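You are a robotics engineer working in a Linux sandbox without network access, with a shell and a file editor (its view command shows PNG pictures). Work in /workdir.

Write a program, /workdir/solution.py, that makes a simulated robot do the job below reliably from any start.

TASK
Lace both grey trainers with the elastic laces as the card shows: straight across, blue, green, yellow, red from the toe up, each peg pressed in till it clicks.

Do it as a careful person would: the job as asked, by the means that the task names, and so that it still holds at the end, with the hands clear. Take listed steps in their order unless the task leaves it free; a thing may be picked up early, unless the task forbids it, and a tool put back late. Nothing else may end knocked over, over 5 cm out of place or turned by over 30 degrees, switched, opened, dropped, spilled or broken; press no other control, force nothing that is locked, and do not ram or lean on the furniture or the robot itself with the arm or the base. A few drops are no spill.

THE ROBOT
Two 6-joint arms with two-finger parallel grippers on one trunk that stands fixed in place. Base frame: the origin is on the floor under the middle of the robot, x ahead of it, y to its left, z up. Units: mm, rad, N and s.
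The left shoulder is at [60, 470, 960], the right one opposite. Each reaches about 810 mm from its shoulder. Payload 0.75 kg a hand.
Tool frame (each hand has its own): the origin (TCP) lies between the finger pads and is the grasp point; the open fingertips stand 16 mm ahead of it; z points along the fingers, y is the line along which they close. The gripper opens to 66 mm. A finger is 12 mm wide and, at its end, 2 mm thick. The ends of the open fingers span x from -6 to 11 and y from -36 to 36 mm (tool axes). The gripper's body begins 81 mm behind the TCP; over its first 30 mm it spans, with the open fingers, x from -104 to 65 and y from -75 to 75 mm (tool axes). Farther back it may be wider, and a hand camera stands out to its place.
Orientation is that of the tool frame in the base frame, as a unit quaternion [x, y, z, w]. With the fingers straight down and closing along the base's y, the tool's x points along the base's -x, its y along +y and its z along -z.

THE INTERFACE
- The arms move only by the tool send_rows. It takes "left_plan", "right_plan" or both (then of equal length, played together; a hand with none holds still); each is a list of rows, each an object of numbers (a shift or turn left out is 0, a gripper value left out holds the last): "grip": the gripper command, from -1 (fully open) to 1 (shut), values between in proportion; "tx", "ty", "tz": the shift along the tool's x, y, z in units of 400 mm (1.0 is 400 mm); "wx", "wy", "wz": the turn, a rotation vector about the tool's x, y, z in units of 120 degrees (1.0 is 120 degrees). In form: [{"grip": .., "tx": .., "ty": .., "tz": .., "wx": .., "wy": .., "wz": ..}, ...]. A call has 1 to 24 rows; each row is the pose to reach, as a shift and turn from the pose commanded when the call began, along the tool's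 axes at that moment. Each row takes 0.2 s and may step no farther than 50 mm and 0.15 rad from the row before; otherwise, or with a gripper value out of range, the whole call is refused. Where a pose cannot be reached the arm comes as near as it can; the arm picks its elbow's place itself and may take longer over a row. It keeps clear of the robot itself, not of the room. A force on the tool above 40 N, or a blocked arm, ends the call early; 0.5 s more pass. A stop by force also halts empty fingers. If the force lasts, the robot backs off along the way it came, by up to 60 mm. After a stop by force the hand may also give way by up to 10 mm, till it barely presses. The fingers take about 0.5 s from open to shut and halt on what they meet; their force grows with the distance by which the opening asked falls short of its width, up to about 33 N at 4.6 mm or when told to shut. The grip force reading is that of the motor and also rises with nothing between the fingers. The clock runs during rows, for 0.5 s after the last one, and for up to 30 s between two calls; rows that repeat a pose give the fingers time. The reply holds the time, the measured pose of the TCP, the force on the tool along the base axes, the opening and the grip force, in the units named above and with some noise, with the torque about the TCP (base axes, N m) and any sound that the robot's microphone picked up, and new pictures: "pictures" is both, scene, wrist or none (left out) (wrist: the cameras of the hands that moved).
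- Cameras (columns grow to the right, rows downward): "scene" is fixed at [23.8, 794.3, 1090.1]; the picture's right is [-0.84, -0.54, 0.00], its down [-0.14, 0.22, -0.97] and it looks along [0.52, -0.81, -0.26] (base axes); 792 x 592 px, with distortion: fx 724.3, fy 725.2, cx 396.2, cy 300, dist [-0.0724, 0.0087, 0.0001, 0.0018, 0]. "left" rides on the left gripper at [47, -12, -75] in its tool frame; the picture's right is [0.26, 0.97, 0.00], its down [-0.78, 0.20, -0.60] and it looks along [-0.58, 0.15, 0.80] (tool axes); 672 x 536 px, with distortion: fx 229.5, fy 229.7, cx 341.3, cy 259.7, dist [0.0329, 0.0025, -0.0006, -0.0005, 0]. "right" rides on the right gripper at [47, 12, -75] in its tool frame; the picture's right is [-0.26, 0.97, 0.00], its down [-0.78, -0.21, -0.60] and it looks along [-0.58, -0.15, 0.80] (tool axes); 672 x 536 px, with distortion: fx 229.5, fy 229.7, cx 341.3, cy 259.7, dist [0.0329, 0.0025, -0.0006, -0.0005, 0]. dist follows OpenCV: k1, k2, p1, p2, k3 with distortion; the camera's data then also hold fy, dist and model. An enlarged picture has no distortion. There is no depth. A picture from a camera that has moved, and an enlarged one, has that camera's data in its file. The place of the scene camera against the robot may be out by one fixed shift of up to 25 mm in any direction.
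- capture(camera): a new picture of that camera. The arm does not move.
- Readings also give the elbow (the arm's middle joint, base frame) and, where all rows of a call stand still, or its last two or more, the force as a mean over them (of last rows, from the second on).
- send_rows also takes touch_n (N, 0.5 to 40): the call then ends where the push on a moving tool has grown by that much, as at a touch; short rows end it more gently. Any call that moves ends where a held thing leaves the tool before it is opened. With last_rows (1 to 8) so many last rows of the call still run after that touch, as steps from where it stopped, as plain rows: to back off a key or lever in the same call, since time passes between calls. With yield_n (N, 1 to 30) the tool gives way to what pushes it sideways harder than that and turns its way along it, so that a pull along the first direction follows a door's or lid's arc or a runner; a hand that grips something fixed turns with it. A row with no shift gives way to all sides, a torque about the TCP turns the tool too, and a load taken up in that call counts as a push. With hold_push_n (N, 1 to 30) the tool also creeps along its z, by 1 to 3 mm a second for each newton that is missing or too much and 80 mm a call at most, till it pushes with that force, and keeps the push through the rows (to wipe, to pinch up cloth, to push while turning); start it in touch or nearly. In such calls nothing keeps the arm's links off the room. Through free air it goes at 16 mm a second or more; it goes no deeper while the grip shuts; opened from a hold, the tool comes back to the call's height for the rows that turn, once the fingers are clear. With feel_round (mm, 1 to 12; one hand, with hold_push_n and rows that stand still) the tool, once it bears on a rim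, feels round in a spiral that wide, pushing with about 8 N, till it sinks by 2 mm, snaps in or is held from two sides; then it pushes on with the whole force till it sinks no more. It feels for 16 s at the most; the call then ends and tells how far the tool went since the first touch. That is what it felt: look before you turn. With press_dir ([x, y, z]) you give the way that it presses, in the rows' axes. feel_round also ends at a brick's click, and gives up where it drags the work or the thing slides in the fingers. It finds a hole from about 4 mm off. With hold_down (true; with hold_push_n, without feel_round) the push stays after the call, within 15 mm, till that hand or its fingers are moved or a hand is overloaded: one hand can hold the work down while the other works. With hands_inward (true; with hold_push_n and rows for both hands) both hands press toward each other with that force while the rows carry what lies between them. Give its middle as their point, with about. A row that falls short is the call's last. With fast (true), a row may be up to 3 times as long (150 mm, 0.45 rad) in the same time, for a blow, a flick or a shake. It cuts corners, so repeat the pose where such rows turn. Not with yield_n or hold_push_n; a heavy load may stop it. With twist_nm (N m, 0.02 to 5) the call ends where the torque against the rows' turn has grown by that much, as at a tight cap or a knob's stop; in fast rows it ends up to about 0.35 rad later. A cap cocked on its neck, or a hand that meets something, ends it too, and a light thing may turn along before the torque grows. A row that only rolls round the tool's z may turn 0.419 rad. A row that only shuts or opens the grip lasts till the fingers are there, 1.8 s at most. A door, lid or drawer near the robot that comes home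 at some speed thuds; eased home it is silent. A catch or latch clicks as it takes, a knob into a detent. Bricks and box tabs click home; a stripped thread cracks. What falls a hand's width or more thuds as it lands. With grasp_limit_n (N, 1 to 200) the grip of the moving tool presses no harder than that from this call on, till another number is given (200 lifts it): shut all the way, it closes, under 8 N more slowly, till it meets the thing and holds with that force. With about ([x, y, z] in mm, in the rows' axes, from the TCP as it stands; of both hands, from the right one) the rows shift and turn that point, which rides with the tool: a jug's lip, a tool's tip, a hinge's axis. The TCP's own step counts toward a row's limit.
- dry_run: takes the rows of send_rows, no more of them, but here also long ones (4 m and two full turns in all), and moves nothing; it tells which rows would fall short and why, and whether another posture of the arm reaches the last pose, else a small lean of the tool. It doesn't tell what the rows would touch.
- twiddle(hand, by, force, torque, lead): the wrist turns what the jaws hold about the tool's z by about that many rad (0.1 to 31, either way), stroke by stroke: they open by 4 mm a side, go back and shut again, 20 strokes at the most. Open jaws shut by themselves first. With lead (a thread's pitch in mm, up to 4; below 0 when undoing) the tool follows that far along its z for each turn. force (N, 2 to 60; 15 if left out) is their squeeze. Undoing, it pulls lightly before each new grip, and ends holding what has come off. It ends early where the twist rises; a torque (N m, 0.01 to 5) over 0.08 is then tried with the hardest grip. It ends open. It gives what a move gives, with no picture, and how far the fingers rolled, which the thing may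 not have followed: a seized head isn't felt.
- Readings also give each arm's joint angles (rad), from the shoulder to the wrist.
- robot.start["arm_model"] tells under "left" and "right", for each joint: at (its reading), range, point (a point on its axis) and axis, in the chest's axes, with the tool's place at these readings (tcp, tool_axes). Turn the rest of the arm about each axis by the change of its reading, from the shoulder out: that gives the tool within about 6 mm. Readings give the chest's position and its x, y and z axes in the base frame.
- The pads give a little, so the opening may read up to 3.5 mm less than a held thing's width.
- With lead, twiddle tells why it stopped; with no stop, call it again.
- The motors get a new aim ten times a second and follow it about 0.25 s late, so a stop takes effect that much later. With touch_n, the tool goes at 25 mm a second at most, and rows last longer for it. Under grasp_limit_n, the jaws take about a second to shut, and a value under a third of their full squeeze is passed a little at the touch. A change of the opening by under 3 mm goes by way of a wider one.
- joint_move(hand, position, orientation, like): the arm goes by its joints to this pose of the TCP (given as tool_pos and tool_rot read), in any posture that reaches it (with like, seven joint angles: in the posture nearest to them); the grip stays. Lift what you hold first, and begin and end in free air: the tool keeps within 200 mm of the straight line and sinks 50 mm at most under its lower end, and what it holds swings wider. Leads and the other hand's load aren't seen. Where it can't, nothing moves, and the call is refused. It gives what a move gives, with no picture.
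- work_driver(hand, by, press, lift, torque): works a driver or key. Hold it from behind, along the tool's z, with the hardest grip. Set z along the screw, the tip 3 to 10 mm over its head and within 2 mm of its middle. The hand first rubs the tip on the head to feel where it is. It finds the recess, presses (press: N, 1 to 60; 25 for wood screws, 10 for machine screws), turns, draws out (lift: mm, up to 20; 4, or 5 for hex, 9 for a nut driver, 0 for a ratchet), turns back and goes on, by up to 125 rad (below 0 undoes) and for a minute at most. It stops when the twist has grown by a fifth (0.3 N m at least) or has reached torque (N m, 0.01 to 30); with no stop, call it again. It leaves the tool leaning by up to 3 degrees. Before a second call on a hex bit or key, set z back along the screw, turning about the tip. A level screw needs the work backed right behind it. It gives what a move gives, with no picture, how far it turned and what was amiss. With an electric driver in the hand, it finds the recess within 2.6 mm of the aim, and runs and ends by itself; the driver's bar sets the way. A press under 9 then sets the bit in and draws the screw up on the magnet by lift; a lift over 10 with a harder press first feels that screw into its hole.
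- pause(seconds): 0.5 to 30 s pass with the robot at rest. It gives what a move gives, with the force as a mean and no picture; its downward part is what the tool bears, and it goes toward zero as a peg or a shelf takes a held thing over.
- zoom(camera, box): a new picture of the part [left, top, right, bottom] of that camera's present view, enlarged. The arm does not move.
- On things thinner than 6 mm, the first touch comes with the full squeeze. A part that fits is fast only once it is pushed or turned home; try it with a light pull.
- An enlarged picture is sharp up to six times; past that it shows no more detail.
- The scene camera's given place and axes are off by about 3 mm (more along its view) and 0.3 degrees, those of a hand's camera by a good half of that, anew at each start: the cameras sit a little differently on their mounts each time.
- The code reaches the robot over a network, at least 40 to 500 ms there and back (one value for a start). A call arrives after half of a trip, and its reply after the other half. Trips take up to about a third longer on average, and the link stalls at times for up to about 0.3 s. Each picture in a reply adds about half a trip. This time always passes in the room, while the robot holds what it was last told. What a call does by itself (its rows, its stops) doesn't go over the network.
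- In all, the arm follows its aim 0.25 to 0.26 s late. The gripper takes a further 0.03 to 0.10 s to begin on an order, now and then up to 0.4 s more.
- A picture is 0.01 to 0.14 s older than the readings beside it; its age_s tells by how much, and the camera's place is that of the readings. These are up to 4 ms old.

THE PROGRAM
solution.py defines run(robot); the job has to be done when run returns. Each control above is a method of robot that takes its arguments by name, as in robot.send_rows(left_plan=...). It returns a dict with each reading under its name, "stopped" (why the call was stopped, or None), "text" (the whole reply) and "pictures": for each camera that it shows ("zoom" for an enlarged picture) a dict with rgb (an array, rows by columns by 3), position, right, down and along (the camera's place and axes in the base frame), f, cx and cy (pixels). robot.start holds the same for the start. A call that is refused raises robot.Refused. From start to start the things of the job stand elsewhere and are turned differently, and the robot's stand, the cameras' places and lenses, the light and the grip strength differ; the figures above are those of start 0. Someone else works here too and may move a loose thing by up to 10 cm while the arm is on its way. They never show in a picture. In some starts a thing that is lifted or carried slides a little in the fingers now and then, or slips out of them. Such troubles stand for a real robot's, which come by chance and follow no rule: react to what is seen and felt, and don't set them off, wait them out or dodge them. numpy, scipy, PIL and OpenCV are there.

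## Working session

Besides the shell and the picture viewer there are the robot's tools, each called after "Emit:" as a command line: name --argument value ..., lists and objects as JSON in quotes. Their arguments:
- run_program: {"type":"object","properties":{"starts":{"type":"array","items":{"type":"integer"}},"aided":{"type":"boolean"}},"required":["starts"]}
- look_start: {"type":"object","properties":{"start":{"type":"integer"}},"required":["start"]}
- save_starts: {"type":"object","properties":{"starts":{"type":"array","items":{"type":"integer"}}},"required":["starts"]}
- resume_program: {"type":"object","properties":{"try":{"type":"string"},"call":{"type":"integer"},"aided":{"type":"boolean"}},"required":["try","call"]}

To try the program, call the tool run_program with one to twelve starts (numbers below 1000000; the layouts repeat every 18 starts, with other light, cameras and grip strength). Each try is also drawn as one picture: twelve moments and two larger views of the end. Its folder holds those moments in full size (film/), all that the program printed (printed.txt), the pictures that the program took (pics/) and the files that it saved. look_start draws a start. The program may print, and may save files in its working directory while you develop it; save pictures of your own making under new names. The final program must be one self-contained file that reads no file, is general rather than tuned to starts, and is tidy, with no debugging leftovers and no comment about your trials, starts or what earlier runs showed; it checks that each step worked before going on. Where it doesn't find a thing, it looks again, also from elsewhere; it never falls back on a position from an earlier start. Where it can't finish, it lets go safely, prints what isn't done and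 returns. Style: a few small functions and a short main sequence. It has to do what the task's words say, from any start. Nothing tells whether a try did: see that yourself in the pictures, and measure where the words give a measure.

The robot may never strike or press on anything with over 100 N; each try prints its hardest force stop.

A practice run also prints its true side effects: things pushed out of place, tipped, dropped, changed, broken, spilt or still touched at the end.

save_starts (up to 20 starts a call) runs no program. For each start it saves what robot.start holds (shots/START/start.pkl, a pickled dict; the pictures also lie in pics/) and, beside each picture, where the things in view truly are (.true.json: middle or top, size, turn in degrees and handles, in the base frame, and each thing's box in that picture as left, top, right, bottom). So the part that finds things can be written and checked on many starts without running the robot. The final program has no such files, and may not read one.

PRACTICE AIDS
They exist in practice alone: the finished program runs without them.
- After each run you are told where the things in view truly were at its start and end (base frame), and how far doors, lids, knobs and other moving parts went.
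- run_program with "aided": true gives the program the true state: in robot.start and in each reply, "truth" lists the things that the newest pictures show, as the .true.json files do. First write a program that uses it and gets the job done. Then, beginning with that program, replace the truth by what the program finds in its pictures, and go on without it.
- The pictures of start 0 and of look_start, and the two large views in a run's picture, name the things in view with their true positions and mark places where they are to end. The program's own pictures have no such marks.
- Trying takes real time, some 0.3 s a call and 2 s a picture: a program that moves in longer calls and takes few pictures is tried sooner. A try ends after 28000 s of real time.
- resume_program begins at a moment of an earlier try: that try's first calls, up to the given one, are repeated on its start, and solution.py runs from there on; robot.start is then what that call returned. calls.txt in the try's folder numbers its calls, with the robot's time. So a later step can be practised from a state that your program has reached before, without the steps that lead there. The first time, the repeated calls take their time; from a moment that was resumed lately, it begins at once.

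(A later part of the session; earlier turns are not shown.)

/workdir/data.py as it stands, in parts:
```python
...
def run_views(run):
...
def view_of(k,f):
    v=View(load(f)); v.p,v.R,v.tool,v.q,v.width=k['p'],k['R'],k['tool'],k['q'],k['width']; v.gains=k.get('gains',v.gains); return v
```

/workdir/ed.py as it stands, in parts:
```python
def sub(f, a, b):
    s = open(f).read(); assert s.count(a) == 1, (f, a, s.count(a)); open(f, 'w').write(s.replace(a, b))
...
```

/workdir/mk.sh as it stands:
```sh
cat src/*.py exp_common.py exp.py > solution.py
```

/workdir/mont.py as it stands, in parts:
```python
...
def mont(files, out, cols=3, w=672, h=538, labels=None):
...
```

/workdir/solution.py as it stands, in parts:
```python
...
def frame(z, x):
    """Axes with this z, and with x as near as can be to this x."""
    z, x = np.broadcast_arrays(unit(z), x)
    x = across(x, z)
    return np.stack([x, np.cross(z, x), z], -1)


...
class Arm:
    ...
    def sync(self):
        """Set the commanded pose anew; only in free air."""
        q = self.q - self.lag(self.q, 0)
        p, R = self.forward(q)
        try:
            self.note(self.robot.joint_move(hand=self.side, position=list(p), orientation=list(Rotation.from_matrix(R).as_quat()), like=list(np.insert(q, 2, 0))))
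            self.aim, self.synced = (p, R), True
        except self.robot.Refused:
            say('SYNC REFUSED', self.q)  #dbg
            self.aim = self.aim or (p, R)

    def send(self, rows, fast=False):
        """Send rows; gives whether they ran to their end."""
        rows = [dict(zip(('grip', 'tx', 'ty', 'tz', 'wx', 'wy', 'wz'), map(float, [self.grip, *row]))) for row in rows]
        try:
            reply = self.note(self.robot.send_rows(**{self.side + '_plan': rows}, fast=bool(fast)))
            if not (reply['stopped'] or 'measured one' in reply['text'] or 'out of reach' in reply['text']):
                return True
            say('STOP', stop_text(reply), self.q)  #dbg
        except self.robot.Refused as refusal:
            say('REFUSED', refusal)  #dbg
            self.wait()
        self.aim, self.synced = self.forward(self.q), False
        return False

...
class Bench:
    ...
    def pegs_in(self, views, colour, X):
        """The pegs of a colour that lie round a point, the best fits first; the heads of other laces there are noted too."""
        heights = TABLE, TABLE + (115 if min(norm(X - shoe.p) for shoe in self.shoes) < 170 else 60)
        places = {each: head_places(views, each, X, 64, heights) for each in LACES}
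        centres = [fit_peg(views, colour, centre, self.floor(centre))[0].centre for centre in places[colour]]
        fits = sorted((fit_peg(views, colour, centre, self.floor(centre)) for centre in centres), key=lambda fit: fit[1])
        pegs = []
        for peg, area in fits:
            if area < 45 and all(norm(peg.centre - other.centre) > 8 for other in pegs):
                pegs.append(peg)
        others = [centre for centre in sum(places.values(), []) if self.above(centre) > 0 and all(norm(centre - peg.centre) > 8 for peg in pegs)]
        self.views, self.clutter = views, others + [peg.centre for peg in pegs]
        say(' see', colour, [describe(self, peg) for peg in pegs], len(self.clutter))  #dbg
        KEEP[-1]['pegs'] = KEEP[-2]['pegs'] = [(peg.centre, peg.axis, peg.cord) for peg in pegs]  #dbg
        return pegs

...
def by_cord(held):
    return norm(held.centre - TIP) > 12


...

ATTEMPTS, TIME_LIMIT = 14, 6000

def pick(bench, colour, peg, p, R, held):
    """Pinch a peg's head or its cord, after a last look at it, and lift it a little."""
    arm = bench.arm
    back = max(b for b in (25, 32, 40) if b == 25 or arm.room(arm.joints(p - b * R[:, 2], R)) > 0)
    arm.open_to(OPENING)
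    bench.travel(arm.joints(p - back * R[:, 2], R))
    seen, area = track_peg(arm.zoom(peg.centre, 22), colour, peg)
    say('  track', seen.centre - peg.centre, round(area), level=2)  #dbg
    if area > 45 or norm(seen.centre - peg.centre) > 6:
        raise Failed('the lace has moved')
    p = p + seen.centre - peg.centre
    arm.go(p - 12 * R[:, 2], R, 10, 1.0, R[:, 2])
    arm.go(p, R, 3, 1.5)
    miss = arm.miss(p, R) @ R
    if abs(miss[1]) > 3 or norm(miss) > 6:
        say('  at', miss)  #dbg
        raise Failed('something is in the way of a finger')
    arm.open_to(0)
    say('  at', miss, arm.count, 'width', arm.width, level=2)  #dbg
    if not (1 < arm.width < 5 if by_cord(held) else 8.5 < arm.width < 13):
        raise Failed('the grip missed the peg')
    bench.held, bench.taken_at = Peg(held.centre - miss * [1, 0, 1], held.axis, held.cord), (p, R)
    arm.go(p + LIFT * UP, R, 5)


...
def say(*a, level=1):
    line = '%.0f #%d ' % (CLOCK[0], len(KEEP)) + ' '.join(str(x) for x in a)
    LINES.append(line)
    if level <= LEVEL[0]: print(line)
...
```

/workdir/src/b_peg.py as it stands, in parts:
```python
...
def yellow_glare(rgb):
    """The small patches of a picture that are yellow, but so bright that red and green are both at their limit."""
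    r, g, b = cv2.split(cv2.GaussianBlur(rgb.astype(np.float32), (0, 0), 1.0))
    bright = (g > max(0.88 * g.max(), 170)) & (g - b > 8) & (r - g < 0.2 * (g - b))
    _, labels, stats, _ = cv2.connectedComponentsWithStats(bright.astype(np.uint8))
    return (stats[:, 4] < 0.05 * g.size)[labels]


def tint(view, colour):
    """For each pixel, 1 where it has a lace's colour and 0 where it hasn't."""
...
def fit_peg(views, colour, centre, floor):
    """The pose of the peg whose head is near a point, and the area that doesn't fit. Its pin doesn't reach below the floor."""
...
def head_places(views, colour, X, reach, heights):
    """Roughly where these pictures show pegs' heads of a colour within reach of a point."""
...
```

```bash
cd /workdir && cat p6.py && cat t74.py && cat ed.py && cat data.py && cat dev.py && cat ends.py
```

```text
from ed import *
sub(B, "def tint(view, colour):", '''def yellow_glare(rgb):
    """The small patches of a picture that are yellow, but so bright that red and green are both at their limit."""
    r, g, b = cv2.split(cv2.GaussianBlur(rgb.astype(np.float32), (0, 0), 1.0))
    bright = (g > max(0.88 * g.max(), 170)) & (g - b > 8) & (r - g < 0.2 * (g - b))
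    _, labels, stats, _ = cv2.connectedComponentsWithStats(bright.astype(np.uint8))
    return (stats[:, 4] < 0.05 * g.size)[labels]


def tint(view, colour):''')
sub(B, "np.maximum(r - 1.8 * g, 0), 0.88 * (g + 6)\n", "np.maximum(r - 1.8 * g, 0), 0.88 * (g + 6)\n            excess = np.where(yellow_glare(view.rgb), full, excess)\n")
from data import *
yg=yellow_glare; ims=[]; lab=[]
for run in sorted(glob.glob(f'runs/{sys.argv[1]}_start*')):
    d,vs=run_views(run); n=int(run.split('start')[1]); Bs=benches(n,d)
    for l in open(run+'/log.txt'):
        w=l.split()
        if len(w)>3 and w[2]=='see' and w[3]=='yellow':
            i=int(w[1][1:]); k=vs[i-1][0]
            if 'pegs' not in k or 'pegs' not in vs[i-2][0]: continue
            res=[]; X=k['args'][0]
            m=[yg(view_of(*vs[j]).rgb).sum() for j in (i-2,i-1)]
            if max(m)<500: continue
            for on in (0,1):
                globals()['yellow_glare']=yg if on else (lambda rgb: False)
                V=[view_of(*vs[j]) for j in (i-2,i-1)]
                P=head_places(V,'yellow',X,64,(740,855)); P=[fit_peg(V,'yellow',p,740)[0].centre for p in P]
                res.append(sorted(round(fit_peg(V,'yellow',p,740)[1]) for p in P))
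            print(n,i,m,res,flush=True)
            v=V[np.argmax(m)]; im=v.rgb.copy(); im[yg(v.rgb)]=(255,0,255); ims.append(im); lab.append(f'{n} {i}')
pickle.dump((ims,lab),open(f'v/t74_{sys.argv[1]}.pkl','wb'))
def sub(f, a, b):
    s = open(f).read(); assert s.count(a) == 1, (f, a, s.count(a)); open(f, 'w').write(s.replace(a, b))
def between(f, a, b, new):
    s = open(f).read(); i = s.index(a); j = s.index(b, i) if b else len(s); open(f, 'w').write(s[:i] + new + s[j:])
A, B, C, D, E, F, G = ['src/' + n + '.py' for n in ('a_core', 'b_peg', 'c_shoe', 'd_bench', 'e_plan', 'f_act', 'g_main')]
from dev import *
def run_views(run):
    d=pickle.load(open(f'{run}/log.pkl','rb'))
    files=[f[:-4] for f in sorted(glob.glob(f'{run}/pics/*.png'),key=lambda f:int(os.path.basename(f).split('_')[0])) if not os.path.basename(f).startswith('000')][2:]
    out=[]
    for k,f in zip(d['views'],files):
        out.append((k,f))
    for side in ('left','right'):
        o=d['out'].get(side)
        if o is None: continue
        cal=[view_of(k,f) for k,f in out if k['side']==side and 'calibrate' in k['by'] and norm(k['args'][0]-o['p'])<40][-6:]
        g=white_balance(Shoe(1 if side=='left' else -1,o['p'],o['R']),cal)
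        for k,f in out:
            if k['side']==side: k['gains']=g
    return d,out
def view_of(k,f):
    v=View(load(f)); v.p,v.R,v.tool,v.q,v.width=k['p'],k['R'],k['tool'],k['q'],k['width']; v.gains=k.get('gains',v.gains); return v
import pickle,sys,glob,json,os
exec(open('/workdir/src/a_core.py').read()); [exec(open(f).read(),globals()) for f in sorted(glob.glob('/workdir/src/*.py'))[1:]]
from mont import mont
np.set_printoptions(suppress=True,linewidth=200,precision=2)
class Fake:
    def send_rows(s,**k): return s.start
    def __init__(s,n): s.start=pickle.load(open(f'/workdir/shots/{int(n)%18}/start.pkl','rb'))
def draw_peg(view,peg,im=None,col=(255,0,255)):
    im=view.rgb.copy() if im is None else im
    F=frame(peg.axis,peg.cord); P=lambda X:(view.pixels(peg.centre+np.array(X)@F.T)*16).astype(np.int32)
    X=np.vstack([np.c_[r*CIRCLE,np.full(48,z)] for r,z in ((4.2,-6),(5.26,-5.56),(5.7,-4.5),(5.7,5.8))])
    cv2.polylines(im,[P(np.c_[4.2*CIRCLE,np.full(48,-6)])],True,col,1,cv2.LINE_AA,4)
    cv2.polylines(im,[cv2.convexHull(P(X))],True,col,1,cv2.LINE_AA,4)
    cv2.polylines(im,[P([[0,0,6],[0,0,14]])],False,(0,255,255),2,cv2.LINE_AA,4)
    cv2.polylines(im,[P([[6,0,0],[14,0,0]])],False,(255,255,255),1,cv2.LINE_AA,4)
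    return im
def crop(im,view,c,r=22):
    u=view.pixels(c); h=int(r*view.f/((c-view.p)@view.R[:,2]))
    return cv2.getRectSubPix(im,(int(2.5*h),2*h),(float(u[0]),float(u[1])))
from PIL import Image
def load(f):
    d=json.load(open(f+'.json')); d['rgb']=np.array(Image.open(f+'.png').convert('RGB')); return d
_z,_n=Arm.zoom,Arm.note
exec(open('/workdir/exp_common.py').read()); Arm.zoom,Arm.note=_z,_n; np.set_printoptions(precision=2)
def benches(n,d):
    shoes=[Shoe(s,d['out'][k]['p'],d['out'][k]['R']) for k,s in (('left',1),('right',-1))]; B={}
    for side,sh in zip(('left','right'),shoes):
        o=d['out'][side]; A=Arm(Fake(n),side); A.offsets,A.mount,A.eye=o['offsets'],o['mount'],o['eye']; B[side]=Bench(A,sh,shoes[side=='left'])
    return B
import sys,glob,os,numpy as np
from PIL import Image
from mont import mont
import json
run=sys.argv[1]; ims=[];lab=[]
for d in sorted(glob.glob(f'runs/{run}_start*'),key=lambda f:int(f.split('start')[1])):
    fs=sorted(glob.glob(d+'/pics/*.png'),key=lambda f:int(os.path.basename(f).split('_')[0]))
    for f in (fs[-4],fs[-2]): ims.append(np.array(Image.open(f).convert('RGB'))); lab.append(d.split('start')[1])
mont(ims,'v/a.png',6,320,256,lab)
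```

```bash
cd /workdir && cat > p7.py <<'E'
from ed import *
sub(B, "(g - b > 8) & (r - g < 0.2 * (g - b))", "(g - b > 8) & (np.abs(r - g) < 0.25 * (g - b))")
E
python3 p7.py && cat > t75.py <<'E'
from data import *
ims=[];lab=[]
for run,i in (('runs/030_start52',None),):
    d,vs=run_views(run)
    L=[l for l in open(run+'/log.txt') if ' see yellow' in l]
    for l in L: print(l.strip()[:140])
    for l in L[:12]:
        i=int(l.split()[1][1:]); v=view_of(*vs[i-1]); im=v.rgb.copy(); m=yellow_glare(v.rgb); im[m]=(255,0,255); ims.append(im); lab.append(f'{i} {m.sum()}')
mont(ims,'v/a.png',4,400,320,lab)
E
python3 t75.py
```

```text
846 #122  see yellow ['(-137 187 -72|-0.9 0.5 0.0|0.5 0.8 -0.1)', '(-112 246 -71|-1.0 0.3 -0.0|-0.2 -1.0 -0.1)'] 2
890 #126  see yellow ['(-46 151 -60|0.0 1.0 -0.1|1.0 -0.0 0.0)', '(18 141 -60|0.3 0.9 -0.0|-0.9 0.3 0.0)'] 2
954 #132  see yellow ['(-11 -29 9|-0.2 0.2 -1.0|0.1 1.0 0.1)', '(0 32 9|-0.9 -0.2 -0.4|0.0 -0.9 0.4)'] 2
994 #137  see yellow ['(-11 -29 9|-0.2 0.1 -1.0|0.1 1.0 0.1)', '(1 34 6|-0.8 0.2 -0.6|-0.3 -0.9 0.1)'] 2
1036 #141  see yellow ['(-10 -30 8|-0.2 0.2 -1.0|0.3 0.9 0.2)', '(-11 30 8|-0.2 -0.2 -1.0|0.1 -1.0 0.1)'] 3
1049 #144  see yellow [] 0
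1058 #147  see yellow ['(19 135 -61|0.0 0.0 1.0|-1.0 -0.2 0.0)'] 1
1064 #149  see yellow [] 0
1082 #153  see yellow ['(-34 125 -68|0.2 -0.0 1.0|1.0 0.2 -0.2)'] 2
1088 #155  see yellow [] 0
1106 #159  see yellow ['(19 136 -60|0.0 0.0 1.0|-1.0 -0.2 0.0)'] 1
1112 #161  see yellow [] 1
1152 #166  see yellow ['(-42 126 -60|0.5 -0.8 0.0|0.8 0.5 0.0)', '(17 153 -60|0.3 -0.9 0.1|-0.9 -0.3 0.0)'] 2
1201 #172  see yellow ['(-8 35 9|-0.8 0.1 -0.6|-0.1 -1.0 0.1)', '(-11 -30 8|-0.2 0.2 -1.0|-0.1 1.0 0.2)'] 2
1245 #177  see yellow ['(-11 -30 8|-0.2 0.2 -1.0|-0.1 1.0 0.2)', '(-11 34 10|0.6 -0.1 -0.8|-0.0 -1.0 0.0)'] 2
1284 #181  see yellow ['(-11 30 8|-0.2 -0.2 -1.0|0.0 -1.0 0.2)', '(-11 -30 8|-0.2 0.2 -1.0|-0.1 1.0 0.2)'] 2
1651 #229  see yellow ['(-11 -30 9|-0.2 0.2 -1.0|0.4 0.9 0.1)', '(-11 30 9|-0.1 -0.2 -1.0|0.1 -1.0 0.2)'] 3
1660 #231  see yellow ['(-11 -30 8|-0.2 0.2 -1.0|-0.1 1.0 0.2)'] 2
1667 #233  see yellow ['(-11 30 8|-0.2 -0.2 -1.0|0.0 -1.0 0.2)', '(-11 -30 8|-0.2 0.2 -1.0|-0.1 1.0 0.2)'] 4
```

View /workdir/v/a.png

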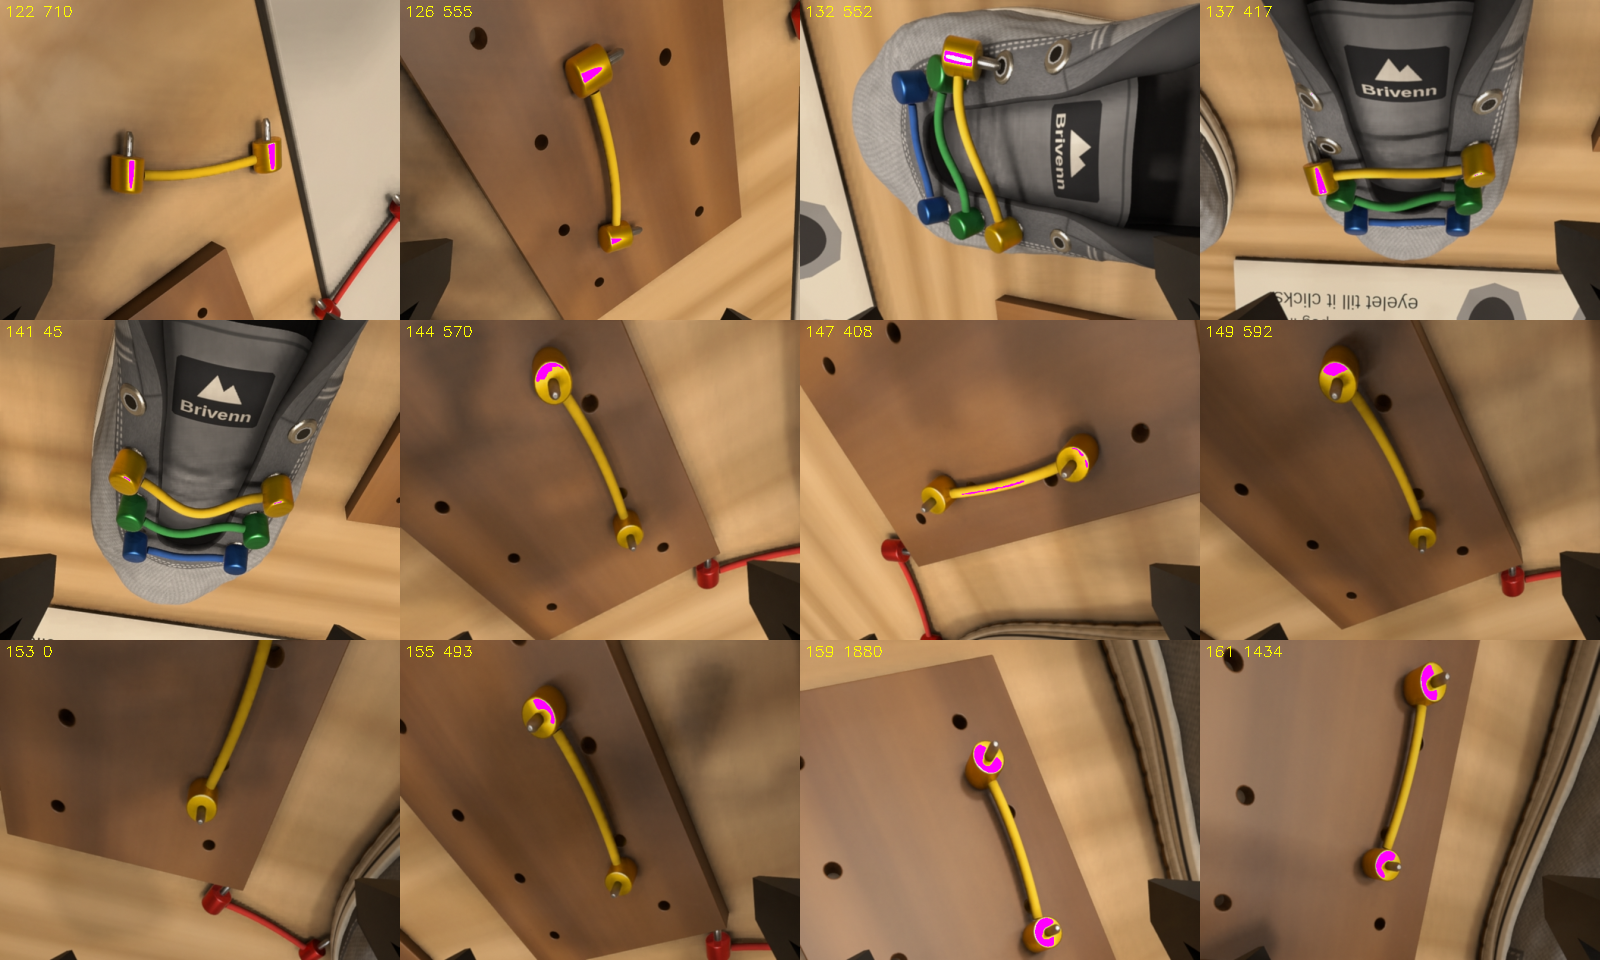

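```bash
cd /workdir && cat > t76.py <<'E'
from data import *
import dev
run='runs/030_start52'
d,vs=run_views(run); G=tint.__globals__; yg=G['yellow_glare']
for i in (122,126,144,147,149,153,155,159,161):
    X=vs[i-1][0]['args'][0]; res=[]
    for on in (0,1):
        G['yellow_glare']=yg if on else (lambda rgb: False)
        V=[view_of(*vs[j]) for j in (i-2,i-1)]
        P=head_places(V,'yellow',X,64,(740,855)); P=[fit_peg(V,'yellow',p,740)[0].centre for p in P]
        res.append(sorted(round(fit_peg(V,'yellow',p,740)[1]) for p in P))
    print(i,res)
E
python3 t76.py; grep -h -A6 "take . cord" runs/030_start*/log.txt | grep -E "take|at |FAILED" | cut -c1-110 | head -60
```

```text
122 [[27, 27], [15, 16]]
126 [[14, 15], [9, 11]]
144 [[], [28, 30]]
147 [[30], [20, 28]]
149 [[], [18, 27]]
153 [[34], [34, 35]]
155 [[], [27, 35]]
159 [[31], [21, 28]]
161 [[57], [29, 29]]
216 #46  take 1 cord roll 96 slant 92 flip 0 lean 14 left
227 #47   at [ 0.3  0.2 -0. ] 0 width 2.1
671 #94  take 1 cord roll 155 slant 44 flip 1 lean 39 right
687 #95   at [-0.2 -1.5 -0.2] 2 width 1.9
275 #58  take 0 cord roll 86 slant 91 flip 0 lean 4 right
283 #59   at [-0.2  0.8 -1. ] 0 width 0.0
283 #59  FAILED the grip missed the peg
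300 #64  take 0 cord roll 90 slant 92 flip 1 lean 4 right
310 #65   at [-0.5  0.4  0.6] 0 width 0.0
310 #65  FAILED the grip missed the peg
327 #70  take 0 cord roll 84 slant 88 flip 0 lean 3 right
336 #71   at [-0.5  0.7 -0.3] 0 width 0.0
336 #71  FAILED the grip missed the peg
764 #127  take 5 cord roll 96 slant 88 flip 0 lean 15 left
776 #128   at [-1.2 -0.3 -0.3] 0 width 1.8
169 #37  take 1 cord roll 86 slant 85 flip 0 lean 1 left
181 #38   at [-0.6  0.6 -0.9] 0 width 1.8
413 #64  take 1 cord roll -101 slant 88 flip 0 lean 7 right
424 #65   at [ 0.6 -0.9 -0.1] 0 width 1.9
285 #53  take 1 cord roll 99 slant 95 flip 0 lean 4 right
295 #54   at [-0.8 -0.7  0.9] 0 width 0.0
295 #54  FAILED the grip missed the peg
316 #59  take 1 cord roll 92 slant 96 flip 1 lean 12 right
327 #60   at [-0.  -0.1  0.8] 0 width 0.0
327 #60  FAILED the grip missed the peg
419 #77  take 1 cord roll 64 slant 76 flip 1 lean 48 right
435 #78   at [ 0.6 -0.6 -0.5] 0 width 0.0
435 #78  FAILED the grip missed the peg
480 #89  take 0 cord roll 85 slant 76 flip 1 lean 28 right
495 #90   at [ 0.5 -1.1 -0.1] 0 width 0.0
495 #90  FAILED the grip missed the peg
617 #106  take 1 cord roll -123 slant 68 flip 1 lean 35 right
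628 #107   at [ 0.5 -0.1  1. ] 0 width 2.5
410 #71  take 3 cord roll 90 slant 88 flip 0 lean 5 left
421 #72   at [ 0.8  0.7 -0.2] 1 width 1.5
1137 #172  take 6 cord roll -69 slant 47 flip 1 lean 44 left
1151 #173   at [-0.7 -0.4 -1.7] 3 width 2.2
222 #45  take 1 cord roll 76 slant 86 flip 0 lean 41 right
234 #46   at [-1.3  0.7 -0.1] 1 width 1.9
766 #112  take 2 cord roll 70 slant 58 flip 1 lean 48 right
780 #113   at [ 1.   0.9 -0.9] 2 width 1.6
846 #122  take 4 cord roll -80 slant 89 flip 1 lean 5 left
857 #123   at [0.1 0.5 0.4] 1 width 2.5
1088 #155  take 5 cord roll 91 slant 147 flip 1 lean 32 right
1093 #156  FAILED the lace has moved
1297 #184  take 6 cord roll -106 slant 87 flip 1 lean 22 left
1311 #185   at [0.2 0.3 0. ] 1 width 2.0
1468 #205  take 7 cord roll -96 slant 87 flip 1 lean 14 right
1480 #206   at [ 0.7 -0.6  0.8] 0 width 2.3
158 #29  take 1 cord roll 110 slant 93 flip 1 lean 20 left
169 #30   at [-0.4  0.8  0.6] 0 width 2.2
361 #46  take 1 cord roll -86 slant 94 flip 0 lean 10 right
373 #47   at [-0.4 -0.7 -0.4] 0 width 2.3
408 #50  take 1 cord roll -80 slant 90 flip 0 lean 10 right
422 #51   at [-0.8  0.3  0.9] 0 width 2.1
876 #95  take 3 cord roll -87 slant 92 flip 1 lean 9 right
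890 #96   at [-0.3  1.  -0.2] 0 width 2.4
1698 #173  take 7 cord roll -106 slant 92 flip 1 lean 0 right
1709 #174   at [ 0.5 -0.4  0. ] 0 width 2.3
```

```bash
cd /workdir && cat > p8.py <<'E'
from ed import *
sub(F, "ATTEMPTS, TIME_LIMIT = 14, 6000", "ATTEMPTS, TIME_LIMIT = 20, 7000")
sub(F, "    p = p + seen.centre - peg.centre\n", "    p = p + seen.centre - peg.centre + 1.2 * by_cord(held) * R[:, 2]\n")
E
python3 p8.py; cat > final.py <<'E'
import glob, re, ast
HEAD = '''"""Lace two trainers with pegged elastic laces: blue, green, yellow and red from the toe up.

Each arm calibrates itself on a shoe's eyelets with its hand camera. It then finds a lace, pinches a peg's head, sees how the
peg sits in the fingers, and presses it into its eyelet till it clicks. A peg that lies badly is first laid down anew.
Lengths are in mm, angles in rad; a pose is a position p and axes R in the base frame.
"""
'''
s = ''.join(open(f).read() for f in sorted(glob.glob('src/*.py')))
s = ''.join(l for l in s.splitlines(True) if not l.rstrip().endswith('#dbg'))
assert s.count('except self.robot.Refused as refusal:') == 1
s = s.replace('except self.robot.Refused as refusal:', 'except self.robot.Refused:')
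open('solution.py', 'w').write(HEAD + s)
ast.parse(s)
for w in ('say(', 'KEEP', 'OUT[', 'LOG', 'describe', 'dbg', 'versus', 'truth', 'pickle', 'open('):
    print(w, s.count(w), end='; ')
print(len(s.splitlines()), 'lines')
E
python3 final.py; python3 -m pyflakes solution.py 2>&1 | head; rm -rf src31; cp -r src src31; grep -n "#" solution.py
```

```text
say( 0; KEEP 0; OUT[ 0; LOG 0; describe 0; dbg 0; versus 0; truth 0; pickle 0; open( 0; 1474 lines
python3.13: No module named pyflakes
319:# A lace's length between the middles of its pegs' heads; the tints at which its colour begins and is certain.
322:# A peg: half its head's length, the head's radius and that of its rounded top edge, and how far the pin reaches from its middle.
576:# A left shoe's eyelets, pair by pair from the toe, outer one first (x to the toe, y to the left), and their axes.
583:# Cross-sections of a shoe from heel to toe: place, half width, and height against the middle of the eyelets.
```

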